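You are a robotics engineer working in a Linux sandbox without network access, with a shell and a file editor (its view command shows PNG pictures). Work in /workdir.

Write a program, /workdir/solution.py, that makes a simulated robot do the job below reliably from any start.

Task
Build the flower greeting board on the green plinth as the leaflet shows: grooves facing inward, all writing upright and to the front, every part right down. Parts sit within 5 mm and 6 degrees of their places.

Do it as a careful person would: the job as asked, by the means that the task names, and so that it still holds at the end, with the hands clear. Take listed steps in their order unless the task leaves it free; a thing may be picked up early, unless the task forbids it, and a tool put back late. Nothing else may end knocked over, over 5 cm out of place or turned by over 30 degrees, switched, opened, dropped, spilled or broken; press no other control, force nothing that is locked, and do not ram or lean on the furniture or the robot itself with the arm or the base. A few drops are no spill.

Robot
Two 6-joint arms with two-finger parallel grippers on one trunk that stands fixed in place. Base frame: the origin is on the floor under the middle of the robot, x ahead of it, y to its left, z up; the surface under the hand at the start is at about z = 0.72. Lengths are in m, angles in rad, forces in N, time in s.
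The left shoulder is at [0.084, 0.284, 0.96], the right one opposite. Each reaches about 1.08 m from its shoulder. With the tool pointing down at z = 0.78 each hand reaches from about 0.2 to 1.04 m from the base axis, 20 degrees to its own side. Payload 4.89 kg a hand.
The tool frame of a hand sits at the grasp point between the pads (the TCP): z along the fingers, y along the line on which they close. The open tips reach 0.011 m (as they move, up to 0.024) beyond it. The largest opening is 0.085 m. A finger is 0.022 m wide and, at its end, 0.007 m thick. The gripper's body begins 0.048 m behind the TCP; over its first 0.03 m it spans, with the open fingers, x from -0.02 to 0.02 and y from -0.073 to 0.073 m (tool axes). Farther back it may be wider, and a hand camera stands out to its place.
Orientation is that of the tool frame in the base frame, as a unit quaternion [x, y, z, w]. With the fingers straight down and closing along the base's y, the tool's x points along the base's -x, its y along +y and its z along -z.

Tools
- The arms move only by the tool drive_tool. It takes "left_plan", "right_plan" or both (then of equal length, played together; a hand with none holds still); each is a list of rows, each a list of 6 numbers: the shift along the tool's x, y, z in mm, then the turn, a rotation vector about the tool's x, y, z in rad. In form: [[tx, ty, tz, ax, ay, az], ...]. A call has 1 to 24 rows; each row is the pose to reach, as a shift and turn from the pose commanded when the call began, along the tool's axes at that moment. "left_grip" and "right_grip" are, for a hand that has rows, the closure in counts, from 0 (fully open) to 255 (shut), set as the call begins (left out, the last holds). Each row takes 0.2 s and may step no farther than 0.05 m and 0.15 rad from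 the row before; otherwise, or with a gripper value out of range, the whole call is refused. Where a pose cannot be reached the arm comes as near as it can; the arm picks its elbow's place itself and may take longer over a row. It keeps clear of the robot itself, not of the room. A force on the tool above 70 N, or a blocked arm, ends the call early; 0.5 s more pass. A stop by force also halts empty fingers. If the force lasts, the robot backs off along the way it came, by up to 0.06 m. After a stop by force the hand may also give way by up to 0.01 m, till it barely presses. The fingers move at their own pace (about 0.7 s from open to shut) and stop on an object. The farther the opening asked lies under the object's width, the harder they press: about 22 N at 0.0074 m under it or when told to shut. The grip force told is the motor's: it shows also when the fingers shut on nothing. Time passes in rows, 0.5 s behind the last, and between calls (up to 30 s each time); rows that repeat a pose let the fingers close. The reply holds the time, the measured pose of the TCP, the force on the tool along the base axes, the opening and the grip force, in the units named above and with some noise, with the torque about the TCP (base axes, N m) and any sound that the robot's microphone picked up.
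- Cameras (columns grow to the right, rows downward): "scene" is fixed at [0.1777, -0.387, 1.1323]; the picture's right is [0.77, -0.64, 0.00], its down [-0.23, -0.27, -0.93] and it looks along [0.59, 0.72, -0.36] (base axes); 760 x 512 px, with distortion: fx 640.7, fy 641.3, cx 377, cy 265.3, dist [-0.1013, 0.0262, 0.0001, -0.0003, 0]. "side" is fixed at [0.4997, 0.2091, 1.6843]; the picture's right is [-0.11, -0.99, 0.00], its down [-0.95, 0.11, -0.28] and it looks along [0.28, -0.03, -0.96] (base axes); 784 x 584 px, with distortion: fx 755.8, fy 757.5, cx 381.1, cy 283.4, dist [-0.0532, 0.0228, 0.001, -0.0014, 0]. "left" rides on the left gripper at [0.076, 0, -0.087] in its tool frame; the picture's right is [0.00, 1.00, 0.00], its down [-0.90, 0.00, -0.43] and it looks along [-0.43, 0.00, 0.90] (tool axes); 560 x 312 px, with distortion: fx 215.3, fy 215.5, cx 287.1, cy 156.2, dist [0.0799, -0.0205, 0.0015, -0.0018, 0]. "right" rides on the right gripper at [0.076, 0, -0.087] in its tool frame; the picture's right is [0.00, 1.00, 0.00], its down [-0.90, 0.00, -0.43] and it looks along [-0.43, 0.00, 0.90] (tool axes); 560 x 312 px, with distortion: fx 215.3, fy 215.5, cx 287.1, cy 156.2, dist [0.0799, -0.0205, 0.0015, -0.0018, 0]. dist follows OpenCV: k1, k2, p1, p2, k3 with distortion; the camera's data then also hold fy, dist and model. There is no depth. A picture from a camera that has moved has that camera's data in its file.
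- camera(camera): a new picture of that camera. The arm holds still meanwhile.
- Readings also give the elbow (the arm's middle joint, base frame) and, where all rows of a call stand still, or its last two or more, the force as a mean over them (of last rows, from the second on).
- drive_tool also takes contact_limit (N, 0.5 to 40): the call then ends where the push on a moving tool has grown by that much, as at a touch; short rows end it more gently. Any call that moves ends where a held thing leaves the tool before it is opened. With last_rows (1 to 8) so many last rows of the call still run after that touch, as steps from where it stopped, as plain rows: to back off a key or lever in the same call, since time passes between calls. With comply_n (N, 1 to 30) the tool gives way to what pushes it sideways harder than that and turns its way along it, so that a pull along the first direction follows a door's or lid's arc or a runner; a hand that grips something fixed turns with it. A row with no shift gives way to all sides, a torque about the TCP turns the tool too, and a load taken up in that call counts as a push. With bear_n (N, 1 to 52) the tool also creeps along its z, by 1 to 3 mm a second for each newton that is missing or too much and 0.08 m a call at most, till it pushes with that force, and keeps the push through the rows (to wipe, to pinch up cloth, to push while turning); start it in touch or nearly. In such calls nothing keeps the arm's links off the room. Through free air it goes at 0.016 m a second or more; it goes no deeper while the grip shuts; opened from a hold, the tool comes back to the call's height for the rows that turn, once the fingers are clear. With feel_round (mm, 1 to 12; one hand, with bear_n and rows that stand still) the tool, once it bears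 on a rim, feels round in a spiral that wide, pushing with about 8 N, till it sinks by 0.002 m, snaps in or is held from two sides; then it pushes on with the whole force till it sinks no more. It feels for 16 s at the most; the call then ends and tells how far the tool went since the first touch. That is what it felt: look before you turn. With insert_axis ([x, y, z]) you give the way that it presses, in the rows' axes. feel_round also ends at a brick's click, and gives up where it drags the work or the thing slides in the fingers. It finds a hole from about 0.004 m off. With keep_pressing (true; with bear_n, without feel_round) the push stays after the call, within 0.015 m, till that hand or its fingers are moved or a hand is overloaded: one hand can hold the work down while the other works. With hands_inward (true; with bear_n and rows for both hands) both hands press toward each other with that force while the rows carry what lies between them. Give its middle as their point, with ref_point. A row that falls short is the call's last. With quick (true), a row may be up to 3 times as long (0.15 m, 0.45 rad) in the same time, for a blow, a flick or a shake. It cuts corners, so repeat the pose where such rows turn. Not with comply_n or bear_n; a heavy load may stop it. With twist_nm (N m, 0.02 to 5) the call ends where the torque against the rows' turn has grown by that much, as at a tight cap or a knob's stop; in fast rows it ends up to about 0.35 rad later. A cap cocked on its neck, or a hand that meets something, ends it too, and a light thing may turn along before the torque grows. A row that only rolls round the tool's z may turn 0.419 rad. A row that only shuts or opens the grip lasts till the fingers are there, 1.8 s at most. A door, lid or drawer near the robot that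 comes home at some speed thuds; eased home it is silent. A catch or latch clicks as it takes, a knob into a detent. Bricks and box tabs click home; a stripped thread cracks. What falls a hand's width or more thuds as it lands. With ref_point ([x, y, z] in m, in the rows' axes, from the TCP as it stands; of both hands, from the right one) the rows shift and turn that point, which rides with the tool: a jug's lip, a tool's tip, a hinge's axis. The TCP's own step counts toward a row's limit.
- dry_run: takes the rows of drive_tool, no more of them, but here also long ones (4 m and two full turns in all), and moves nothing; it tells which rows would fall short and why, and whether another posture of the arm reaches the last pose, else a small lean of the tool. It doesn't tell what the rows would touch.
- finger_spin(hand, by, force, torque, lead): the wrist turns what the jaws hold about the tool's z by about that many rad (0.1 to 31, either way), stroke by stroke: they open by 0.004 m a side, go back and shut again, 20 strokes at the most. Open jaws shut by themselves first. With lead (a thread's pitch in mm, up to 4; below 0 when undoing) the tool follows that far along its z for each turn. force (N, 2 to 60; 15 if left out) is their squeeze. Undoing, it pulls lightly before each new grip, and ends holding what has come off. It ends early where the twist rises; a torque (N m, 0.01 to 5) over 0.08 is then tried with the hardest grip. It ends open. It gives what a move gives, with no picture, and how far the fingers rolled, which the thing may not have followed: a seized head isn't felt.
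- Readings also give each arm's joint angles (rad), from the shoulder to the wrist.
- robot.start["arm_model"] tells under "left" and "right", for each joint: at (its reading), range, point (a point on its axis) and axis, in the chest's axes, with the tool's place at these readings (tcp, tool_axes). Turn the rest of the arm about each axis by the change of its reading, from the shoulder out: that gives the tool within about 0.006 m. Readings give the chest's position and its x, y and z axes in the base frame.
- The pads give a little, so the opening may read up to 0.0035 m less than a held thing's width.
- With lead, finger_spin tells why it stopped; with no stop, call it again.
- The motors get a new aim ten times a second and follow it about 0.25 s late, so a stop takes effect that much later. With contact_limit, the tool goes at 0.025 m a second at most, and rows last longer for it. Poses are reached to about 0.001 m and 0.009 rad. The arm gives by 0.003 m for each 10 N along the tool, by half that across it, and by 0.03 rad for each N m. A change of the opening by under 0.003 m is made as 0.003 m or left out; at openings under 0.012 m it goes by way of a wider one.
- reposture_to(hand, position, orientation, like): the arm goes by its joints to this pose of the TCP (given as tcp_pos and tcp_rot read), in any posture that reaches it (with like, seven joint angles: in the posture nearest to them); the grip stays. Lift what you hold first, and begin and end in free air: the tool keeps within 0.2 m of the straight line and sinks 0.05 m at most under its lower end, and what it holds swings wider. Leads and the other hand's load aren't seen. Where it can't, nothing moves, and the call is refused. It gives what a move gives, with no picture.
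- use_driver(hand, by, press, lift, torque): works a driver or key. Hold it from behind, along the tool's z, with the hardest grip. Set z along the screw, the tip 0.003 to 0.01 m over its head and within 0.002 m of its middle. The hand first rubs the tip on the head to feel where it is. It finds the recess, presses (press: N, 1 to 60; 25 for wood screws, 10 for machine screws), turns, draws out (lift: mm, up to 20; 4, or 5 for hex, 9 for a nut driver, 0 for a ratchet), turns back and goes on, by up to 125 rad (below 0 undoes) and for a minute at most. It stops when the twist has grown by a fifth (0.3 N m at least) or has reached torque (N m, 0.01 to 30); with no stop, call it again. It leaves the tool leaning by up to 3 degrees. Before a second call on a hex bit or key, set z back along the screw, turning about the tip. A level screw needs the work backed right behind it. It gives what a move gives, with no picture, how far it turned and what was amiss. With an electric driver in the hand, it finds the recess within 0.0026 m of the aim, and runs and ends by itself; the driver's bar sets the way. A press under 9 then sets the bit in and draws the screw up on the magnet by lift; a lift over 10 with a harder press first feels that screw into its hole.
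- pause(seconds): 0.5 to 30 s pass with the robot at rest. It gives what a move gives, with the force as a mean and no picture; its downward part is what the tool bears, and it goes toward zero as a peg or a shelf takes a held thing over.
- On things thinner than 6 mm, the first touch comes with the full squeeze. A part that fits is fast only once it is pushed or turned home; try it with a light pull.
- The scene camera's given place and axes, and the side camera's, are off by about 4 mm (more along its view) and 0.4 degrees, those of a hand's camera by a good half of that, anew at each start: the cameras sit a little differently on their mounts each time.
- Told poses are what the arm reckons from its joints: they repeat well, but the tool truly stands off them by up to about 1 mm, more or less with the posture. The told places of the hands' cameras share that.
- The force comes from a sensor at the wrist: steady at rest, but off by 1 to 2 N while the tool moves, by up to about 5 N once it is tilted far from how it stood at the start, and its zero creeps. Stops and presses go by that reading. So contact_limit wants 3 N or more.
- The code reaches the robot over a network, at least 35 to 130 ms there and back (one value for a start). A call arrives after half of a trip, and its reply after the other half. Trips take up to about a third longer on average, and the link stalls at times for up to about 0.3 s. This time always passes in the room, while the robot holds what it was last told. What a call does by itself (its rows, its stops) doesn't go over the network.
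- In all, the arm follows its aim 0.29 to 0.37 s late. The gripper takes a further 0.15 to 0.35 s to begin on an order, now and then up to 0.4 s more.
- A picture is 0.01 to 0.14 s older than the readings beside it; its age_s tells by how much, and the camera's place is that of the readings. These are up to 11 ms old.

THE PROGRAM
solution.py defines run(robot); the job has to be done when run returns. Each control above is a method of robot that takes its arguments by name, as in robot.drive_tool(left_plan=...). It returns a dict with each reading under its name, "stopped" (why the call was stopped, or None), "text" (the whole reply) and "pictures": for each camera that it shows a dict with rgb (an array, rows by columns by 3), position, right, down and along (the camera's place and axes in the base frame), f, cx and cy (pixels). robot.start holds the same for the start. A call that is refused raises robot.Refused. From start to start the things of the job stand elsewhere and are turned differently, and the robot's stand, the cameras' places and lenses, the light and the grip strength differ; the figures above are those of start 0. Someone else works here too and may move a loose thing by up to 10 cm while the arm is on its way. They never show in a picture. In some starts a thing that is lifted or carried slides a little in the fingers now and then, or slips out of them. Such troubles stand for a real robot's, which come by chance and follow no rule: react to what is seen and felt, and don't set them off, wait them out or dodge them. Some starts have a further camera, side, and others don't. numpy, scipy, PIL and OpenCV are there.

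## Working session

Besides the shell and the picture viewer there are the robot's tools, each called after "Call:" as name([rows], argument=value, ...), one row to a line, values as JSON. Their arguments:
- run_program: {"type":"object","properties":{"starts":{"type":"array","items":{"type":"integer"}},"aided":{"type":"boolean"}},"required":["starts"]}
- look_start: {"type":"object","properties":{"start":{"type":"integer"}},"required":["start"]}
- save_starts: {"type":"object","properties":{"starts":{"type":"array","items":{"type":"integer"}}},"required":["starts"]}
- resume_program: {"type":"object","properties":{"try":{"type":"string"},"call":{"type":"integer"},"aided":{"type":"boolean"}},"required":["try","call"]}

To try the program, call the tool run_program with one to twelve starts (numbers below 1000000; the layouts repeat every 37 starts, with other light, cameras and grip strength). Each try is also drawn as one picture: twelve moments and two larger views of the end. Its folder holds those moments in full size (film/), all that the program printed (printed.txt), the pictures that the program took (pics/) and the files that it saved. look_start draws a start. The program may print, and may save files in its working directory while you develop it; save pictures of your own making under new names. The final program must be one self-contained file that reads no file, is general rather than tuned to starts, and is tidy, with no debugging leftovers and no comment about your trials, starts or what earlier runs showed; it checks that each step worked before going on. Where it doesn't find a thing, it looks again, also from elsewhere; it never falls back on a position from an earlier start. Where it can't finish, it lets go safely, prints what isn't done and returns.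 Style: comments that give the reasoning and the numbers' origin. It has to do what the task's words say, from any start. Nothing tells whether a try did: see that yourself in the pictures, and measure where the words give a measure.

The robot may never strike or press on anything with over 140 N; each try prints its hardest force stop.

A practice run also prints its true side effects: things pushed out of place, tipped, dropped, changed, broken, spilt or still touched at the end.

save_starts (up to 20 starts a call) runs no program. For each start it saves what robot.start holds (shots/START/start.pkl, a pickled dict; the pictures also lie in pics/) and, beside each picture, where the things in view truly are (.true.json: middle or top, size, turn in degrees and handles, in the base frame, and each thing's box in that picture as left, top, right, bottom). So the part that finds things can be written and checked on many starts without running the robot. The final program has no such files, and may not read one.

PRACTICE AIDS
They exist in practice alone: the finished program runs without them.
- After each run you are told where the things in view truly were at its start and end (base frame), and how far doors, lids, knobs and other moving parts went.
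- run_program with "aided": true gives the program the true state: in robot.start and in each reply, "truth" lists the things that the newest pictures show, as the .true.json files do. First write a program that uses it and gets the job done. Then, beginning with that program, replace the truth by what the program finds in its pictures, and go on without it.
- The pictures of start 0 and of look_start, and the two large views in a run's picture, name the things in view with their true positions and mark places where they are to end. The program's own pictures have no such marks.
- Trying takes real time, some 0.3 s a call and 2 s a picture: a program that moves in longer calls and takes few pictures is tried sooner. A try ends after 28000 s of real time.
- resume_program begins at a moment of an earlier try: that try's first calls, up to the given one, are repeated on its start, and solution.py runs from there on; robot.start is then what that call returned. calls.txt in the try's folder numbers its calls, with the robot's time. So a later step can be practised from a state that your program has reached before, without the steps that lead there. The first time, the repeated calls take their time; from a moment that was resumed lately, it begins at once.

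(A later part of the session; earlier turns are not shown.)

View /workdir/v.png

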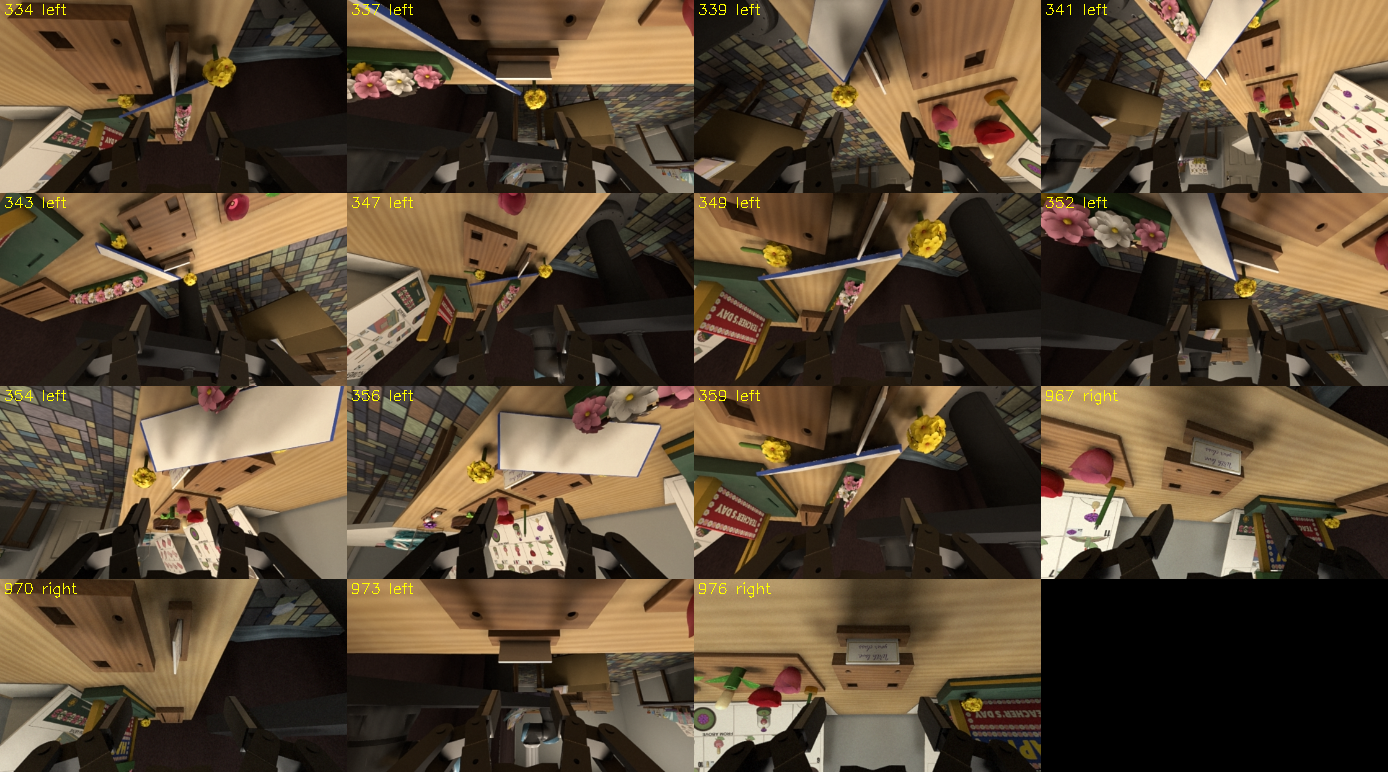

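```bash
cd /workdir/dev; wc -l src/*.py; cat src/85_find.py
```

```text
   178 src/10_base.py
    98 src/20_arm_shape.py
   121 src/30_view.py
   195 src/40_shapes.py
   194 src/50_fit.py
   221 src/60_room.py
   279 src/70_arm.py
   173 src/80_grasp.py
   162 src/85_find.py
   683 src/90_job.py
  2304 total


# ------------------------------------------------------------------------------ keeping track of things

FOUND = 0.45  # share of its outline that a true find shows at the least
SURE = 0.6    # the straight edges of other things can make up nearly this much
SWAY = (0.002, 0.002, 0.003, 0.03, 0.03, 0.03)  # for fit(): how far a part may be off once it was measured


def viewing_distance(shape):
    """Near enough for about 1 mm a pixel, far enough to hold the whole thing."""
    return 0.14 + 0.4 * shape.length


class Finder:
    """Finds and measures the things on the bench."""

    def __init__(self, rig):
        self.rig, self.doubted = rig, []

    @property
    def room(self):
        return self.rig.room

    def overview(self, above=0.0):
        """Three pictures each of four stretches of the bench, which reach as far as the arms do.
        One of the three is from the front, which the flat parts face."""
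        views, bench, arms = [], self.room.bench, [arm for arm in self.rig.arms if not arm.held]
        for along in (0.16, 0.36, 0.56, 0.76):
            corners = apply(bench, [(along + dx, 0.17 + dy, 0.02) for dx in (-0.1, 0.1) for dy in (-0.12, 0.12)])
            front = self.rig.looks_at(1, corners, 0.4, arms, facing=[unit(Z - bench[:3, 1])], above=above)
            views += front + self.rig.looks_at(2, corners, 0.4, arms, front, above=above)
        return views

    def survey(self, things):
        """Maps the bench from on high: its edges, the leaflets, these things, and whatever else stands there."""
        views = []
        for freedom in (0, 0, 1):  # each round adds pictures from other places
            views += self.overview()
            self.rig.room = Room(bench_corner(self.rig.first_views + views))
            leaflets = [Thing(LEAFLET, np.eye(4)) for _ in range(2)]  # this kit's, and the next one's
            for thing in leaflets + things:
                found = Search(thing, views[-18:], self.room, freedom).candidates(self.room.scatter())
                if found and found[0].match() > FOUND - 0.05:
                    thing.frame, thing.shown = found[0].frame, found[0].shown
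                    self.room.things.append(thing)
                    self.room.note_stand(thing)
            if all(thing in self.room.things for thing in leaflets[:1] + things):
                break
        self.room.note_clutter(views)
        self.room.surveyed = 0.95

    def guesses(self, thing, height):
        """Where the thing may be: where it was, then round about there, then anywhere on the bench.
        Till it is found, the hands keep above the height that it may have."""
        last = thing.middle
        around = last * (1, 1, 0) + [(dx, dy, BENCH_Z + 0.02) for dx in (-0.1, 0.1) for dy in (-0.1, 0.1)]
        if thing in self.room.things:
            yield thing.frame
        for widely in (False, True):
            arms = [arm for arm in self.rig.arms if not arm.held]
            views = self.overview(height) if widely else self.rig.looks_at(3, around, 0.33, arms, above=height)
            found = [each for freedom in ((0,) if thing.shape.steady else (1, 2)) if views
                     for each in Search(thing, views, self.room, freedom).candidates(self.room.scatter())[:2]]
            found.sort(key=lambda each: 0.4 * np.linalg.norm(each.middle - last) - each.match())
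            for i, each in enumerate(found):
                if each.match() > 0.25 and all(np.linalg.norm(each.middle - other.middle) > 0.03 for other in found[:i]):
                    yield each.frame

    def recognise(self, thing, views):
        """Measures the thing in close views, trusting the belief only for where to search. Returns whether
        it is there. Of two poses that fit about as well, the one with less freedom is taken."""
        near = thing.middle + self.rig.random.uniform(-1, 1, (40000, 3)) * (0.03 + 0.6 * thing.shape.length)
        found = []
        for freedom, charge in enumerate((0, 0.03, 0.08)[:1 if thing.shape.steady else 3]):
            search = Search(thing, views, self.room, freedom)
            own = [search.fitted(thing.frame)] if freedom == 2 or freedom == 0 and thing.upright else []
            found += [(each.match() - charge, each) for each in own + search.candidates(near[near[:, 2] > BENCH_Z], 2)]
        best = max(found, key=lambda pair: pair[0])[1]
        thing.frame, thing.shown = best.frame, best.shown
        return thing.match() > FOUND and not any(thing.belied_by([view], 0.22) for view in views)

    def has_moved(self, thing, before, views):
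        """After a fit: whether the views belie the thing's place. A place is doubted once only, since
        a poor view would otherwise hold the job up for good."""
        if not thing.belied_by(views) or any(apart(before, frame)[0] < 0.005 for frame in self.doubted):
            return False
        self.doubted.append(before)
        thing.frame = before
        return True

    def is_gone(self, thing, views):
        """Whether the views show other colours where the thing should be. A part that is there has its own
        on over 60 % of its faces, if print up to 3 pixels wide is left out."""
        patches, blockers, matches = thing.shape.patches, self.room.furnishings(thing), []
        points, normals = apply(thing.frame, patches[:, :3]), patches[:, 3:6] @ thing.frame[:3, :3].T
        for view in views:
            (row, column, shown), eye = view.locate(points), view.frame[:3, 3]
            shown &= (np.sum(normals * unit(eye - points), axis=1) > 0.4) & ~blockers.hide(eye, points + 0.003 * normals)
            for colour in set(patches[shown, 7]):
                own = shown & (patches[:, 7] == colour)
                matches += list(ndimage.maximum_filter(view.layer(COLOURS[int(colour)]), 7)[row[own], column[own]])
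        return len(matches) >= 20 and np.mean(matches) < 0.35

    def look_closely(self, thing, count, earlier=(), facing=()):
        return self.rig.looks_at(count, thing.points, viewing_distance(thing.shape),
                                 [arm for arm in self.rig.arms if not arm.held], earlier, facing=facing, ignoring=[thing])

    def tell_sides(self, thing, views, belief):
        """Turns the thing's frame to its true likeness. While several are in doubt, the faces that would
        bear their marks are looked at; the pictures are added to the views."""
        blockers = self.room.furnishings(thing)
        for looks_left in (2, 1, 0):
            scores, frames = side_scores(thing, views, blockers)
            thing.frame, in_doubt = frames[scores.argmax()], frames[scores > scores.max() - 0.15]
            thing.sides_known = len(in_doubt) == 1
            normals = [normal for normal in in_doubt[:, :3, :3] @ thing.shape.marks[0, 0, 3:6] if normal[2] > -0.5]
            if thing.sides_known or not normals or not looks_left:
                return
            views += self.look_closely(thing, 1, facing=normals)
            fit([belief()], views, blockers)

    def read_print(self, thing, views):
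        """For a printed part at first sight: the kit holds it upright, most likely facing out."""
        blockers = self.room.furnishings(thing)
        turns = sorted(thing.frame @ thing.shape.likeness,
                       key=lambda frame: -3 * frame[2, 2] - frame[:3, 1] @ self.room.bench[:3, 1])
        for thing.frame in turns[:2]:
            views += self.look_closely(thing, 1, facing=[-thing.frame[:3, 1]])
            fit([resting(thing)], views, blockers)
            if learn_print(thing, views, blockers):
                return
        thing.frame, thing.sides_known = turns[0], True

    def find(self, thing, height=None):
        """Measures the thing from close by, searching for it if it has moved. Returns the pictures."""
        in_block = thing in self.room.stands and thing in self.room.things and self.room.stands[thing].highest > 0
        finds, last = [], thing.frame
        for thing.frame in self.guesses(thing, height or thing.shape.size[2] + 0.02):
            if thing not in self.room.things:
                self.room.things.append(thing)
            views = self.look_closely(thing, 3)
            if views and self.recognise(thing, views):
                finds.append((thing.match(), thing.frame, thing.shown, views))
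            self.room.things.remove(thing)
            if finds and finds[-1][0] > SURE:
                break
        if not finds:
            thing.frame = last  # the next search begins there again
            raise Trouble(f"the {thing.shape.name} is nowhere to be seen")
        _, thing.frame, thing.shown, views = max(finds, key=lambda each: each[0])
        self.room.things.append(thing)
        if len(thing.shape.marks):
            self.tell_sides(thing, views, lambda: resting(thing))
        elif len(thing.shape.likeness) > 1:
            self.read_print(thing, views)
        sunk = BENCH_Z - apply(thing.frame, thing.shape.corners)[:, 2].min()
        thing.frame = shifted(thing.frame, np.clip(sunk, 0, 0.002) * Z)  # a thin part's height comes out that low
        if in_block and self.room.stand_of(thing).highest and self.room.stands[thing].distance(thing.frame[:3, 3]) < 0:
            self.room.note_stand(thing)
        self.room.clear_away(thing)
        return views
```

```bash
cd /workdir/dev; cat src/90_job.py | head -420
```

```text
# ----------------------------------------------------------------------------------------- the job

class Step:
    """A part, its seat in the plinth's frame (mm), and how far it slides down to get there (mm)."""

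    def __init__(self, name, shape, place, depth, axes=UPRIGHT):
        self.name, self.part = name, Thing(shape, np.eye(4))
        self.seat, self.depth = pose(np.array(place) / 1000, axes), depth / 1000
        self.between_posts = shape in (RED_PANEL, BLUE_PANEL, CROWN)

    def costs(self, arm, plinth, obstacles):
        """What each grasp would cost this arm at each of the seats, with the plinth at that frame."""
        tools, widths, _ = grasps_of(self.part.shape)
        seats = plinth @ self.seat @ self.part.shape.symmetry
        return awkwardness(arm, seats[:, None] @ tools, widths, self.depth + HOVER, obstacles)


def leaflet_steps():
    post_foot, post_top = PLINTH_TOP - SOCKET_DEPTH, PLINTH_TOP - SOCKET_DEPTH + POST_LENGTH
    red_foot, blue_foot = PLINTH_TOP, PLINTH_TOP + PANEL_HEIGHT
    return [Step("left post", POST, (-SOCKET_X, SOCKET_Y, post_foot), SOCKET_DEPTH),
            Step("right post", POST, (SOCKET_X, SOCKET_Y, post_foot), SOCKET_DEPTH, turn(Z, np.pi)),
            Step("red panel", RED_PANEL, (0, SOCKET_Y, red_foot), post_top - red_foot),
            Step("blue panel", BLUE_PANEL, (0, SOCKET_Y, blue_foot), post_top - blue_foot),
            Step("crown", CROWN, (0, SOCKET_Y, post_top - CROWN_DEPTH), CROWN_DEPTH),
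            Step("left posy", POSY, (-HOLE_X, HOLE_Y, PLINTH_TOP - HOLE_DEPTH), HOLE_DEPTH),
            Step("right posy", POSY, (HOLE_X, HOLE_Y, PLINTH_TOP - HOLE_DEPTH), HOLE_DEPTH),
            Step("name card", CARD, (0, SLOT_Y, PLINTH_TOP - SLOT_DEPTH), SLOT_DEPTH)]


HOVER = 0.018    # a held part is measured this far above the mouth that it goes into
DOUBT = 0.002    # how well the things next to the fingers are known
LEEWAY = 0.035   # how far the plinth may be shifted: well short of the 5 cm that count as out of place


def held_belief(arm, slack=1.0):
    """A held part can slide along the pads, most easily downward, and swing between them. Across them it has
    little room, and they set it square: flat faces well, narrow edges less well, a posy's round head not at all."""
    part, pads, wobble = arm.held, arm.tool @ pose((tip_reach(arm.gap) - 0.012) * Z), 0.05
    pads = pads @ pose(axes=turn(Y, np.arctan2(pads[2, 0], pads[2, 2])))  # z as nearly up as it goes
    if part.shape is not POSY:
        hold = inverse(pads) @ part.frame
        across = hold[:3, abs(hold[1, :3]).argmax()]
        hold = pose(axes=turn(np.cross(across, Y), np.sign(across[1]))) @ hold
        part.frame = pads @ shifted(hold, -apply(hold, part.shape.middle) * Y)
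        wobble = 0.025 if arm.gap > 0.036 else 0.006
    return part, pads, (0.0012 * slack, 0.001, 0.004, wobble, 0.025 * slack, wobble)


class Job:
    def __init__(self, robot):
        self.rig = Rig(robot)
        self.finder, self.plinth, self.steps = Finder(self.rig), Thing(PLINTH, np.eye(4)), leaflet_steps()
        self.done, self.leans, self.leeway, self.failed_grasps = [], [], LEEWAY, []

    @property
    def room(self):
        return self.rig.room

    @property
    def built(self):
        return [self.plinth] + [step.part for step in self.done]

    # ---- the plinth

    def find_plinth(self):
        """Finds the plinth anew. With parts built in, it is the whole that is looked for."""
        if not self.done:
            self.finder.find(self.plinth, height=0.07)
            if not self.plinth.sides_known:
                raise PlinthMoved("the plinth's front cannot be told")
            return
        solids = PLINTH.solids + [solid.at(step.seat) for step in self.done for solid in step.part.shape.solids]
        boxes = sum((step.part.shape.boxes.at(step.seat) for step in self.done), PLINTH.boxes)
        board = Thing(Shape("board", solids, boxes, [UPRIGHT]), self.plinth.frame)
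        self.room.things = [thing for thing in self.room.things if thing not in self.built] + [board]
        try:
            views = self.finder.find(board)
            self.plinth.frame = board.frame
        except Trouble as trouble:
            raise PlinthMoved(trouble)
        finally:
            self.room.things = [thing for thing in self.room.things if thing is not board] + self.built
            self.seat_built_parts()
        fit([resting(self.plinth)], views, self.room.furnishings(self.plinth))
        self.seat_built_parts()

    def seat_built_parts(self):
        for step in self.done:
            step.part.frame = self.plinth.frame @ step.seat

    def check_board(self, views, before):
        """After a fit: makes sure that the plinth has stayed, and that nothing was knocked out of it."""
        if self.finder.has_moved(self.plinth, before, views):
            self.seat_built_parts()
            raise PlinthMoved("the plinth is not where it was")
        if all(step.part in self.room.things for step in self.steps):  # a part that is lost may hide others
            for step in self.done:
                if self.finder.is_gone(step.part, views):
                    self.done.remove(step)
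                    raise Trouble(f"the {step.name} has come out")

    def calibrate(self):
        """Finds out how the cameras sit: seen from all sides, the plinth must come out in one place."""
        self.find_plinth()
        views = [view for arm in self.rig.arms for view in self.rig.looks_at(
            4, self.plinth.points, viewing_distance(PLINTH), [arm], ignoring=[self.plinth])]
        blockers = self.room.furnishings(self.plinth)
        fit([resting(self.plinth)], views, blockers)
        if any(self.plinth.belied_by([view]) for view in views):
            raise Trouble("the plinth has moved")
        fit([resting(self.plinth)], views + self.rig.fixed_views(), blockers, calibrate=True)

    def front_cost(self, frame, doubt):
        """What the parts in front of the finished board would cost to set in, were the plinth at this frame
        and all things wider by the doubt."""
        board = sum((step.part.shape.boxes.at(step.seat) for step in self.steps[:5]), PLINTH.boxes).at(frame)
        obstacles = (self.room.obstacles(self.plinth, *(step.part for step in self.steps), doubt=doubt)
                     + board.grown((doubt, doubt, 0)))
        return sum(min((step.costs(arm, frame, obstacles) + grasps_of(step.part.shape)[2]).min()
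                       for arm in self.rig.arms) for step in self.steps[5:])

    def make_room(self):
        """A plinth that faces the leaflet may leave the hand too little room or reach for the posies and
        the card. Then it is drawn forward and turned, as far as that helps and the way is clear."""
        frame, others = self.plinth.frame, self.room.furnishings(*self.built) + self.room.clutter
        far_side, ways = np.sign(frame[:3, 1] @ self.room.bench[:3, 1]), []
        for swing in (0, -3, 3, -6, 6, -10, 10):  # rad for each m; 10 makes 20 degrees, of the 30 allowed
            way = np.array([nudged(frame, (0, -far_side * by, 0, 0, 0, swing * by))
                            for by in np.arange(0, self.leeway + 0.001, 0.005)])
            gaps = PLINTH.boxes.gaps(way, others)
            ways.append(way[np.logical_and.accumulate(gaps >= min(gaps[0] - 0.001, DOUBT))])
        for room in (0.008, 0.005, DOUBT):  # to spare round the hand; as much as can be had
            if np.isfinite(self.front_cost(frame, room)):
                return
            costs = [self.front_cost(way[-1], room + 0.003) if len(way) > 2 else np.inf for way in ways]
            if any(self.push_plinth(ways[i], far_side) for i in np.argsort(costs) if np.isfinite(costs[i])):
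                return

    def push_plinth(self, way, far_side):
        """Slides the plinth through these frames. It is too wide to grip, so the open fingers reach behind
        it and push; with two contacts it follows their turn. Returns whether a hand got there."""
        rig, before = self.rig, self.plinth.frame
        # The near corners of the tips go 3 mm behind the far face, half way down it. The line of a push that
        # also turns it lies off its middle by the turn for each m, times its radius of gyration squared.
        change, behind = difference(before, way[-1]), pose(0.003 * far_side * Y)
        contact = PLINTH.size * (0, 0.5 * far_side, 0.5) + change[5] / change[1] * 0.075 ** 2 * X
        grasps = np.array([pose(contact, turn(X, -far_side * lean) @ pointing_down(side * QUARTER))
                           @ pose(-0.011 * side * far_side * X - tip_reach(FULL_GAP) * Z)
                           for lean in (0, 0.15, 0.3, 0.45) for side in (1, -1)])
        choices = [(cost, arm, grasp) for arm in rig.arms for grasp, cost in zip(
            grasps, awkwardness(arm, before @ behind @ grasps, FULL_GAP, 0.03, self.room.obstacles()))
            if np.isfinite(cost) and arm.free(way @ grasp, hand_boxes(FULL_GAP), self.room.obstacles(*self.built), 0).all()]
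        for _, arm, grasp in sorted(choices, key=lambda choice: choice[0]):
            if self.reach_for(arm, self.plinth, behind @ grasp, FULL_GAP, [before @ grasp, way[-1] @ grasp]):
                last = [rig.look(name) for name in rig.cameras]
                self.fit_with_board([], last)
                self.check_board(last, before)
                if not rig.drive(arm, [before @ behind @ grasp], 0.005, touch=5):
                    self.leeway -= apart(before, way[-1])[0]
                    rig.drive(arm, [way[-1] @ grasp], 0.002, touch=12)  # it slides with about 3 N
                    self.plinth.frame = arm.tool @ inverse(grasp)
                    self.seat_built_parts()
                off = shifted(arm.tool, 0.004 * far_side * before[:3, 1])
                rig.drive(arm, [off, drawn_back(off)], 0.01)
                self.find_plinth()
                return True
        return False

    def fit_with_board(self, beliefs, views, leans=()):
        """Fits parts together with the plinth, which cancels the cameras' errors between them. For each of
        the `leans`, a post is fitted along: it can do no more than tilt in its socket, from that pose."""
        beliefs = [*beliefs, resting(self.plinth)]
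        for step, (lean, spread) in zip(self.steps, leans):
            step.part.frame = self.plinth.frame @ lean
            socket = step.part.frame @ pose(SOCKET_DEPTH / 2000 * Z)
            beliefs.append((step.part, socket, (0.0005, 0.0005, 0.0003, spread, spread, 0.01)))
        fit(beliefs, views, self.room.furnishings(*(belief[0] for belief in beliefs)))

    def measure_posts(self):
        """Their tops may stand some 5 mm off, more than a groove or the crown takes up. It needs looks from
        several sides to tell."""
        before, posts = self.plinth.frame, [step.part for step in self.steps[:2]]
        points = np.concatenate([thing.points for thing in (self.plinth, *posts)])
        views = self.rig.looks_at(3, points, 0.27, self.rig.arms, ignoring=[self.plinth, *posts]) + self.rig.fixed_views()
        for _ in range(2):  # the second time round, the sockets are where the plinth was found
            self.fit_with_board([], views, [(step.seat, 0.015) for step in self.steps[:2]])
        self.check_board(views, before)
        self.leans = [(inverse(self.plinth.frame) @ post.frame, 0.008) for post in posts]

    def seats(self, step):
        return self.plinth.frame @ step.seat @ step.part.shape.symmetry

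    def entry(self, step, seat):
        """The seat, moved so that the part meets its mouth: posts have play, so their tops are taken as seen."""
        if not step.between_posts:
            return seat
        left, right = (apply(each.part.frame, POST_LENGTH / 1000 * Z) for each in self.steps[:2])
        along = unit((right - left) * (1, 1, 0))
        along *= np.sign(along @ seat[:3, 0])
        return pose((*(left + right)[:2] / 2, seat[2, 3]), np.c_[along, np.cross(Z, along), Z])

    def sits(self, step, views):
        """Whether the views show the part right down in its seat and the right way round.
        The limits are a little tighter than the task's 5 mm and 6 degrees."""
        shape = step.part.shape
        probe = Thing(shape, self.plinth.frame @ step.seat)
        self.room.things.remove(step.part)
        self.fit_with_board([(probe, probe.frame, SWAY)], views)
        self.room.things.append(step.part)
        seat = self.plinth.frame @ step.seat
        foot = shape.corners[shape.corners[:, 2] < 0.001]
        off = apply(probe.frame, foot) - apply(seat, foot)
        lean = np.arccos(min(probe.frame[2, 2], 1))
        scores = side_scores(probe, views, self.room.furnishings(step.part))[0] if len(shape.marks) else [0]
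        good = (probe.match() > FOUND and np.linalg.norm(off[:, :2], axis=1).max() < 0.0045
                and off[:, 2].mean() < 0.0025 and lean < 0.1 and max(scores) - scores[0] < 0.12)
        if good:
            step.part.frame = probe.frame
        return good

    # ---- taking a part

    def placing_costs(self, arm, step):
        return step.costs(arm, self.plinth.frame, self.room.obstacles(step.part, doubt=DOUBT))

    def plans(self, giver, step, hand_overs):
        """What the other arm may aim at in taking the part over, if it is to be placed after so many
        hand-overs; each as (the costs of its grasps, the room that it is to leave free on the part)."""
        tools, widths, own_costs = grasps_of(step.part.shape)
        if hand_overs > 2:  # any change of hold may open a way
            return [(own_costs + self.rig.random.random(len(tools)), Boxes())]
        costs = self.placing_costs(giver if hand_overs == 2 else self.rig.other(giver), step).min(0) + own_costs
        plans = [(costs, Boxes())] if hand_overs == 1 and np.isfinite(costs).any() else []
        while hand_overs == 2 and np.isfinite(costs).any() and len(plans) < 4:
            i = costs.argmin()
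            way_in = [drawn_back(tools[i], back) for back in (0, BACK_OFF / 2, BACK_OFF)]
            plans.append((own_costs, sum((hand_boxes(opening_for(widths[i])).at(tool) for tool in way_in), Boxes())))
            costs[alike(tools, tools[i], 2)] = np.inf
        return plans

    def pick_choices(self, step, lift):
        """Grasps with which the part can be lifted and then placed or passed on: those that need the
        fewest hand-overs first, and of these the cheapest."""
        rig, part = self.rig, step.part
        tools, widths, own_costs = grasps_of(part.shape)
        grasps = part.shape.symmetry[:, None] @ tools
        placing = np.array([self.placing_costs(arm, step) for arm in rig.arms])
        if not np.isfinite(placing).any():
            raise Trouble(f"no hand has room to set the {step.name} in")
        picking = own_costs + [awkwardness(arm, part.frame @ grasps, widths, lift, self.room.obstacles(part, doubt=DOUBT))
                               for arm in rig.arms]
        for tool in self.failed_grasps:
            picking[:, alike(part.frame @ grasps, tool, 2) | alike(part.frame @ grasps, tool @ HALF_ROLL, 2)] = np.inf
        for hand_overs in range(0 if part.sides_known else 1, 4):
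            plans = [hand_overs and self.plans(arm, step, hand_overs) for arm in rig.arms]
            costs = picking + (1.0 if hand_overs else 0.1) * rig.random.random(picking.shape)
            costs += [[[0 if each else np.inf]] for each in plans] if hand_overs else placing.min(1, keepdims=True)
            for _ in range(10 if hand_overs else 25):
                if not np.isfinite(costs).any():
                    break
                a, s, i = np.unravel_index(costs.argmin(), costs.shape)
                arm, grasp, width, hold = rig.arms[a], grasps[s, i], widths[i], inverse(grasps[s, i])
                costs[a, alike(grasps, grasp)] = np.inf  # should this one fail, so would those
                if hand_overs:
                    goal = next((frame @ grasp for plan in plans[a]
                                 for frame, _, _ in meetings(rig, arm, hold, width, part, *plan)), None)
                else:
                    goal = shifted(self.seats(step)[placing[a, :, i].argmin()] @ tools[i], (step.depth + HOVER) * Z)
                carried = hand_boxes(width) + part.shape.boxes.at(hold)
                if goal is not None and rig.way(arm, shifted(part.frame @ grasp, lift * Z), goal, carried,
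                                                self.room.obstacles(part), part, hold):
                    yield arm, grasp, width

    def reach_for(self, arm, part, grasp, width, afterwards=()):
        """Brings the open hand to a short way before the grasp; returns whether there was a way."""
        rig, opening = self.rig, opening_for(width)
        if arm.gap > opening + 0.003:
            rig.grip(arm, opening)
        if not rig.go(arm, drawn_back(part.frame @ grasp), afterwards, other_stays=bool(rig.other(arm).held)):
            return False
        if arm.gap < opening - 0.003:
            rig.grip(arm, opening)
        return True

    def close_on(self, arm, part, grasp, width):
        """Moves in by feel, shuts, and checks by the opening that the part is between the pads."""
        rig, tool = self.rig, part.frame @ grasp
        try:
            if rig.drive(arm, [drawn_back(tool), tool], 0.005, touch=6) and apart(arm.tool, tool)[0] > 0.004:
                raise Trouble(f"the fingers met something on their way to the {part.shape.name}")
            if tool[2, 2] < -0.98 and part.boxes.highest - tool[2, 3] + tip_reach(width) < 0.007:
                # A thin part: the tips feel for what it lies on, and allow for growing longer as they shut.
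                rig.drive(arm, [drawn_back(tool, -0.012)], 0.001, touch=4)
                rig.drive(arm, [drawn_back(arm.tool, tip_reach(width) - tip_reach(arm.gap))], 0.002)
            rig.grip(arm, width - 0.01)  # 7.4 mm under the width gives the full squeeze
            if abs(arm.gap - width) > min(0.006, 0.7 * width):
                rig.grip(arm, opening_for(width))
                raise Trouble(f"the fingers missed the {part.shape.name}")
        except Trouble:
            rig.drive(arm, [drawn_back(arm.tool)], 0.01)
            raise
        arm.held = part
        held_belief(arm)

    def pick(self, step, views):
        """Takes the part and lifts it clear; returns the arm, or None if no hand can get at it."""
        rig, part, lift = self.rig, step.part, lift_for(step.part, self.room)
        for arm, grasp, width in self.pick_choices(step, lift):
            tool = part.frame @ grasp
            if self.reach_for(arm, part, grasp, width, [tool, shifted(tool, lift * Z)]):
                last, before = [rig.look(name) for name in rig.cameras], part.frame
                fit([(part, before, SWAY)], views + last, self.room.furnishings(part), reach=4)
                if self.finder.has_moved(part, before, last):
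                    raise Trouble(f"the {part.shape.name} has moved")
                self.failed_grasps.append(tool)  # till it has worked
                self.close_on(arm, part, grasp, width)
                self.lift(arm, shifted(arm.tool, lift * Z))
                self.failed_grasps.clear()
                # Held this far off its middle, a part may sag between the pads and hang down into the way.
                if abs(np.cross(part.middle - arm.tool[:3, 3], Z) @ arm.tool[:3, 1]) > 0.065:
                    self.inspect(arm)
                return arm
        self.failed_grasps.clear()
        return None

    def put_aside(self, step, views):
        """Moves a part to a free spot of the bench; returns whether a hand could get at it."""
        arm = self.pick(step, views)
        if arm:
            self.set_down(arm)
            self.finder.find(step.part)
        return bool(arm)

    def free_up(self, part):
        """For a part that seems hemmed in. It may have pushed its neighbours off as it fell, so these are
        measured anew. If they have stayed, a loose one that touches it is put aside, or else the part is nudged."""
        if self.measure_neighbours(part, part.points, 0.06):
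            return
        for step in self.loose_steps(part):
            other = step.part
            if other.shape is not POSY and not self.room.stand_of(other).highest:
                if other.shape.boxes.gaps(other.frame[None], part.boxes)[0] < 0.01:
                    if self.put_aside(step, self.finder.find(other)):
                        return
        before = part.points
        self.nudge(part)
        self.measure_neighbours(part, np.concatenate(np.linspace(before, part.points, 8)), 0.005)

    def loose_steps(self, but):
        return [step for step in self.steps
                if step not in self.done and step.part is not but and step.part in self.room.things]

    def measure_neighbours(self, part, points, within):
        """Measures the movable things near these points anew; returns whether any had moved."""
        near = {thing: thing.frame for thing in (self.plinth, *(step.part for step in self.loose_steps(part)))
                if thing.boxes.distance(points).min() < within}
        for thing in near:
            self.find_plinth() if thing is self.plinth else self.finder.find(thing)
        return any(apart(before, thing.frame)[0] > 0.005 for thing, before in near.items())

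    def nudge(self, part):
        """Slides the part with the shut fingers to where it can be taken, or failing that has more room."""
        rig, (tools, widths, _) = self.rig, grasps_of(part.shape)
        others, obstacles, choices = self.room.furnishings(part), self.room.obstacles(part, doubt=DOUBT), []
        for frame, arm, start, end in pushes(rig, part):
            grasps = frame @ part.shape.symmetry[:2, None] @ tools
            count = sum(np.isfinite(awkwardness(each, grasps, widths, 0.03, obstacles)).sum() for each in rig.arms)
            room = ramp(others.distance(apply(frame, part.shape.patches[:, :3])), 0, 0.04).mean()
            worth = np.log1p(count) + 2 * room + abs(frame[2, :3]).max() * 10 - 2 * apart(start, end)[0]
            choices.append((worth + 0.3 * rig.random.random(), frame, arm, start, end))
        for _, frame, arm, start, end in sorted(choices, key=lambda choice: -choice[0]):
            if rig.go(arm, shifted(start, BACK_OFF * Z), [start, end]):
                rig.grip(arm, 0)
                rig.drive(arm, [shifted(start, -0.006 * Z)], 0.002, touch=4)  # the tips feel for the bench
                low = shifted(arm.tool, 0.001 * Z)
                rig.drive(arm, [low, shifted(low, end[:3, 3] - start[:3, 3])], 0.004, touch=10)
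                part.frame = shifted(frame, (arm.tool[:3, 3] - end[:3, 3]) * (1, 1, 0))
                off = shifted(arm.tool, 0.004 * unit(start[:3, 3] - end[:3, 3]))
                rig.drive(arm, [off, shifted(off, BACK_OFF * Z)], 0.01, touch=10)
                return

    def lift(self, arm, tool):
        """Draws the held part out by feel. If it is jammed in the board, all of that (7 N) would come along,
        so then it is put back and let go. The kit's blocks are fixed and take more."""
        low, name = arm.tool, arm.held.shape.name
        in_board = PLINTH.boxes.at(self.plinth.frame).distance(np.r_[arm.held.middle[:2], BENCH_Z]) < 0
        if self.rig.drive(arm, [tool], 0.005, touch=4.5 if in_board else 15):
            self.rig.drive(arm, [low], 0.005, touch=8)
            self.let_go(arm)
            raise Trouble(f"the {name} is stuck")

    def let_go(self, arm):
        width, arm.held = arm.gap, None
        self.rig.grip(arm, opening_for(width))
        self.rig.drive(arm, [drawn_back(arm.tool)], 0.01)

    # ---- a part in the hand

    def gauge(self, arm, views, fitter):
        """Measures how the part lies in the fingers. Some slides hardly show in the pictures, so it is taken
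        to have moved little unless more fits clearly better. For the case that it has slid too far for its
        edges to be found, the pose along the pads that covers most of its colours is tried as well."""
        part, (_, pads, spread) = arm.held, held_belief(arm, 4)
        expected = part.frame
        steps = self.rig.random.normal(0, 1, (1500, 6)) * np.multiply(spread, (2, 0, 2, 1, 3, 1))
        steps[::4, 0] *= 4  # a long part may also have been taken off its middle
        slid = np.array([nudged(pads, step) for step in steps]) @ inverse(pads) @ expected
        slid = slid[Search(part, views, self.room, 2).score(slid).argmax()]
        results = []
        for part.frame, slack, charge in ((expected, 1, 0), (expected, 4, 0.06), (slid, 4, 0.15)):
            fitter(held_belief(arm, slack))
            results.append((part.match() - charge, part.frame))
        _, part.frame = max(results, key=lambda result: result[0])
        fitter(held_belief(arm))
        if part.belied_by(views, 0.4):
            part.frame = expected
            raise Trouble(f"the {part.shape.name} cannot be made out in the fingers")
```

```bash
cd /workdir/dev; sed -n 420,700p src/90_job.py
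```

```text
            raise Trouble(f"the {part.shape.name} cannot be made out in the fingers")

    def inspect(self, arm):
        """Has the other hand look at the held part."""
        part = arm.held
        views = [self.rig.look(arm.name)] + self.finder.look_closely(part, 2)
        self.gauge(arm, views, lambda belief: fit([belief], views, self.room.furnishings(part)))
        if not part.sides_known:
            self.finder.tell_sides(part, views, lambda: held_belief(arm))

    def hand_over(self, giver, step):
        """Passes the part to the other hand, unless a look at it shows that the giver can place it after all.
        Returns the arm that holds it."""
        rig, part, taker = self.rig, step.part, self.rig.other(giver)
        plans = [plan for hand_overs in (1, 2, 3) for plan in self.plans(giver, step, hand_overs)]

        def options():
            """A few meetings for the first plan that has any."""
            return next(filter(None, (list(itertools.islice(meetings(rig, giver, giver.hold, giver.gap, part, *plan), 6))
                                      for plan in plans)), [])

        for _ in range(3):
            if not any(rig.go(giver, frame @ inverse(giver.hold)) for frame, _, _ in options()):
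                break
            self.inspect(giver)
            if not part.sides_known:
                continue
            if self.hover_choices(giver, step):
                return giver
            for frame, grasp, width in options():
                if np.allclose(frame, part.frame) and self.reach_for(taker, part, grasp, width):
                    self.close_on(taker, part, grasp, width)
                    self.let_go(giver)
                    return taker
        raise Trouble(f"the {part.shape.name} cannot be passed to the other hand")

    def hover_choices(self, arm, step):
        """Which of the seats the arm can reach as it holds the part, the best first. The last 4 mm are left
        out, since a part drops that far by itself."""
        tools = pose(0.004 * Z) @ self.seats(step) @ inverse(arm.hold)
        costs = awkwardness(arm, tools, arm.gap, step.depth + HOVER - 0.004, self.room.obstacles(step.part))
        return [i for i in np.argsort(costs) if np.isfinite(costs[i])]

    def line_up(self, arm, step, index, watchers, offset):
        """Corrects the hovering part till the pictures show it over its mouth, or that far off it. Returns
        the tool's pose for that at the seat's height, or None if the arm cannot get there."""
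        rig = self.rig
        for _ in range(4):
            views, before = [rig.look(name) for name in watchers], self.plinth.frame
            leans = self.leans if step.between_posts else ()
            self.gauge(arm, views, lambda belief: self.fit_with_board([belief], views, leans))
            self.check_board(views, before)
            if index not in self.hover_choices(arm, step):
                return None
            tool = shifted(self.entry(step, self.seats(step)[index]) @ inverse(arm.hold), offset)
            hover = shifted(tool, (step.depth + HOVER) * Z)
            distance, angle = apart(arm.tool, hover)
            rig.drive(arm, [hover], 0.01)
            if distance < 0.004 and angle < 0.04:
                break
        return tool

    def set_in(self, arm, step):
        """Carries the part to its seat and lowers it. Returns the names of the cameras that watched,
        or None if the arm cannot do it with this hold."""
        rig, part, other = self.rig, step.part, self.rig.other(arm)
        for index in self.hover_choices(arm, step)[:4]:
            tool = self.seats(step)[index] @ inverse(arm.hold)
            if rig.go(arm, shifted(tool, (step.depth + HOVER) * Z), [tool, drawn_back(tool)]):
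                break
        else:
            return None
        # The part can slide along the pads, which shows best to a camera that looks across them.
        foot = apply(part.frame, part.shape.corners[part.shape.corners[:, 2] < 0.001])
        across, watchers = arm.tool[:3, 1], [arm.name, *(name for name in rig.cameras if name not in HANDS)]
        points = np.r_[foot, foot - HOVER * Z, part.points[::3]]
        if rig.look_at(points, viewing_distance(part.shape), [other], facing=[across, -across], ignoring=[part],
                       avoid=arm.sweep(lines([arm.tool, tool, drawn_back(tool)], 0.04, 0.2))):
            watchers.append(other.name)
        # The parts slide in with hardly any force. Where one does not, it is measured again and then tried
        # 2 mm to each side. The plinth's holes are chamfered and can guide it; between the posts, force only wedges.
        for again, offset in enumerate(0.002 * np.array([0 * X, 0 * X, Y, -Y, X, -X]) @ self.plinth.frame[:3, :3].T):
            tool, firm = self.line_up(arm, step, index, watchers, offset), again and not step.between_posts
            if tool is None:
                return None
            # Once it is in, it heads for its true seat, which sets leaning posts upright.
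            seated = self.seats(step)[index] @ inverse(arm.hold) if step.between_posts else tool
            if not rig.drive(arm, [shifted(tool, (step.depth - 0.008) * Z)], 0.002, touch=12 if firm else 6):
                rig.drive(arm, [shifted(seated, -0.002 * Z)], 0.004, touch=10)  # 2 mm too low presses with 7 N
            elif firm and arm.tool[2, 3] > tool[2, 3] + 0.005:
                rig.feel_down(arm)
            if arm.tool[2, 3] < tool[2, 3] + 0.005:
                self.let_go(arm)
                return watchers
            self.lift(arm, shifted(tool, (step.depth + HOVER) * Z))
        raise PlinthMoved(f"the {step.name} does not go in")

    def set_down(self, arm):
        """Puts the held part on a free spot of the bench, by feel: nearby, with room round it, and as level
        and as upright as the hold allows."""
        rig, part, shape, count = self.rig, arm.held, arm.held.shape, 30000
        leans = np.c_[rig.random.normal(0, 1, (count, 2)) * rig.random.choice((0, 0.6), (count, 1)), np.zeros(count)]
        frames = np.tile(np.eye(4), (count, 1, 1))
        frames[:, :3, :3] = ((Rotation.from_rotvec(np.outer(rig.random.uniform(-np.pi, np.pi, count), Z))
                              * Rotation.from_rotvec(leans)).as_matrix() @ rig.random.choice(shape.rests, count)
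                             @ rig.random.choice(np.r_[shape.likeness, shape.symmetry], count)[:, :3, :3])
        spots = apply(self.room.bench, rig.random.uniform((0.06, 0.06, 0), (0.8, 0.36, 0), (count, 3)))
        frames[:, :3, 3] = spots - frames[:, :3, :3] @ shape.middle * (1, 1, 0)
        frames[:, 2, 3] -= (shape.corners @ frames[:, 2, :3].T).min(0)
        insets = ((inverse(self.room.bench) @ frames)[:, :2] @ np.insert(shape.corners, 3, 1, axis=1).T).min((1, 2))
        gaps = shape.boxes.gaps(frames, self.room.furnishings(part) + self.room.clutter)
        costs = (3 * np.linalg.norm(leans, axis=1) + np.linalg.norm(spots - part.middle, axis=1) - frames[:, 2, 2]
                 + ramp(gaps, 0.03, 0) + 0.7 * ramp(insets, 0.12, 0))  # it may topple, and must not leave the bench
        tools = frames @ inverse(arm.hold)
        usable = (insets > 0.01) & (gaps > 0.008) & (tools[:, 2, 2] < -0.2)
        tools = tools[usable][np.argsort(costs[usable])[:1000]]
        clear = np.isfinite(awkwardness(arm, tools, arm.gap, 0.02, self.room.obstacles(part, doubt=0.005)))
        for tool in tools[clear][:8]:
            if rig.go(arm, shifted(tool, 0.025 * Z), [drawn_back(tool)]):
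                rig.drive(arm, [shifted(tool, -0.01 * Z)], 0.002, touch=4)
                return self.let_go(arm)
        raise Trouble(f"there is no room to put the {shape.name} down")

    # ---- the steps

    def attempt(self, step):
        """One go at a step, from wherever its part is now."""
        part = step.part
        arm = next((arm for arm in self.rig.arms if arm.held is part), None)
        if not arm:
            self.make_room()
            if step.between_posts:
                self.measure_posts()
            views = self.finder.find(part)
            if np.linalg.norm(part.middle - apply(self.plinth.frame @ step.seat, part.shape.middle)) < 0.015:
                if self.sits(step, views):
                    return
            arm = self.pick(step, views)
            if not arm:
                self.free_up(part)
                raise Trouble(f"no hand could take the {part.shape.name} where it was")
        for hand_overs in itertools.count():
            watchers = part.sides_known and self.set_in(arm, step)
            if watchers:
                break
            if hand_overs == 3:
                raise Trouble(f"no hold suits the {step.name}")
            arm = self.hand_over(arm, step)
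        if not self.sits(step, [self.rig.look(name) for name in watchers]):
            raise Trouble(f"the {step.name} does not seem to sit right")

    def between_posts(self, part):
        x, y, z = 1000 * apply(inverse(self.plinth.frame), part.middle)
        return part in self.room.things and abs(x) < SOCKET_X and abs(y - SOCKET_Y) < 10 and z > PLINTH_TOP + 20

    def advance(self):
        """One go at the first step that is not done. If it has come undone, the parts that followed it have
        to leave the hands and the posts first, to spots where its own part has not fallen."""
        step = next(step for step in self.steps if step not in self.done)
        for other in self.steps:  # whatever else has fallen may lie in the way
            if other is not step and other.part not in self.room.things:
                with contextlib.suppress(Trouble):  # it may show once this step's part is off it
                    self.finder.find(other.part)
        holders = [arm for arm in self.rig.arms if arm.held and arm.held is not step.part]
        stacked = [later for later in self.steps[:self.steps.index(step):-1] if self.between_posts(later.part)]
        if holders or stacked:
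            self.finder.find(step.part)
        for arm in holders:
            self.set_down(arm)
        for later in stacked:
            self.done = [each for each in self.done if each is not later]
            views = self.finder.find(later.part)
            if self.between_posts(later.part) and not self.put_aside(later, views):
                raise Trouble(f"the {later.name} cannot be taken off again")
        self.attempt(step)
        self.done.append(step)
        self.seat_built_parts()

    def rise(self):
        """Lifts each hand out of whatever it was close to, as far as it is free to, and opens the empty
        ones, whose fingers would block their cameras' view."""
        for arm in self.rig.arms:
            obstacles = self.room.obstacles(arm.held) + self.rig.other(arm).sweep([self.rig.other(arm).tool])
            poses = line(arm.tool, shifted(arm.tool, 0.06 * Z))
            good, gaps = arm.clearance(poses, arm.shape, obstacles)
            count = np.cumprod(good & (gaps > min(gaps[0] - 0.001, MARGIN))).sum()
            if count > 1 and gaps[0] < 0.025:
                self.rig.drive(arm, [poses[count - 1]], 0.005, touch=5)
            if not arm.held and arm.gap < 0.05 and arm.free(arm.tool[None], hand_boxes(FULL_GAP), obstacles, 0.005)[0]:
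                self.rig.grip(arm, FULL_GAP)

    def persist(self, action, *arguments, tries=14):
        """Repeats an action till it gets through, clearing up after each trouble."""
        trouble, lost, held_through = None, False, 0
        for _ in range(tries):
            try:
                if trouble:
                    self.rise()
                if lost:
                    self.find_plinth()
                lost = False
                for arm in self.rig.arms:
                    if arm.held and held_through >= 3:  # a fresh grasp may do better
                        self.set_down(arm)
                return action(*arguments)
            except SETBACKS as new:
                trouble, lost = new, lost or isinstance(new, PlinthMoved)
                held_through = held_through + 1 if any(arm.held for arm in self.rig.arms) else 0
                print(f"{trouble}; trying again")
        raise trouble

    def complete(self):
        for _ in range(2 * len(self.steps)):  # some may have to be done twice
            if len(self.done) < len(self.steps):
                self.persist(self.advance)

    def review(self):
        """Strikes off and returns the steps that no longer look right on the finished board. Posts and panels
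        hide each other's edges, so they only have to be there: the crown sits only if they do."""
        parts, front = [step.part for step in self.steps], -self.plinth.frame[:3, 1]
        views = self.rig.looks_at(2, np.concatenate([part.points for part in parts]), 0.28, self.rig.arms,
                                  facing=[unit(front + 0.7 * Z)], ignoring=[self.plinth, *parts]) + self.rig.fixed_views()
        before = self.plinth.frame
        self.fit_with_board([], views)
        if self.finder.has_moved(self.plinth, before, views):
            raise PlinthMoved("the plinth is not where it was")
        upset = [step for step in self.done if (self.finder.is_gone(step.part, views) if step in self.steps[:4]
                                                else not self.sits(step, views))]
        self.done = [step for step in self.done if step not in upset]
        return upset

    def build(self):
        # Things of one colour mask each other, so the larger ones are looked for first.
        parts = sorted((step.part for step in self.steps), key=lambda part: -part.shape.length)
        self.persist(self.finder.survey, [self.plinth, *parts], tries=3)
        self.persist(self.calibrate)
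        self.complete()
        for _ in range(2):
            if not self.persist(self.review):
                break
            self.complete()

    def withdraw(self):
        """Leaves nothing in the hands, and the hands well clear of the board."""
        for arm in self.rig.arms:
            if arm.held:
                self.set_down(arm)
        board = Boxes.spanning([(-200, -130, 0), (200, 130, 330)]).at(self.plinth.frame)
        for arm in self.rig.arms:
            self.rig.make_way(arm, board + self.rig.other(arm).sweep([self.rig.other(arm).tool]))


def run(robot):
    job = None
    try:
        job = Job(robot)
        job.build()
    except SETBACKS as trouble:
        print(f"Stopped: {trouble}.")
    if job:
        with contextlib.suppress(*SETBACKS):
            job.persist(job.withdraw, tries=3)
    missing = [step.name for step in job.steps if step not in job.done] if job else ["anything"]
    print(f"Not done: {', '.join(missing)}." if missing else "The board is built.")
```

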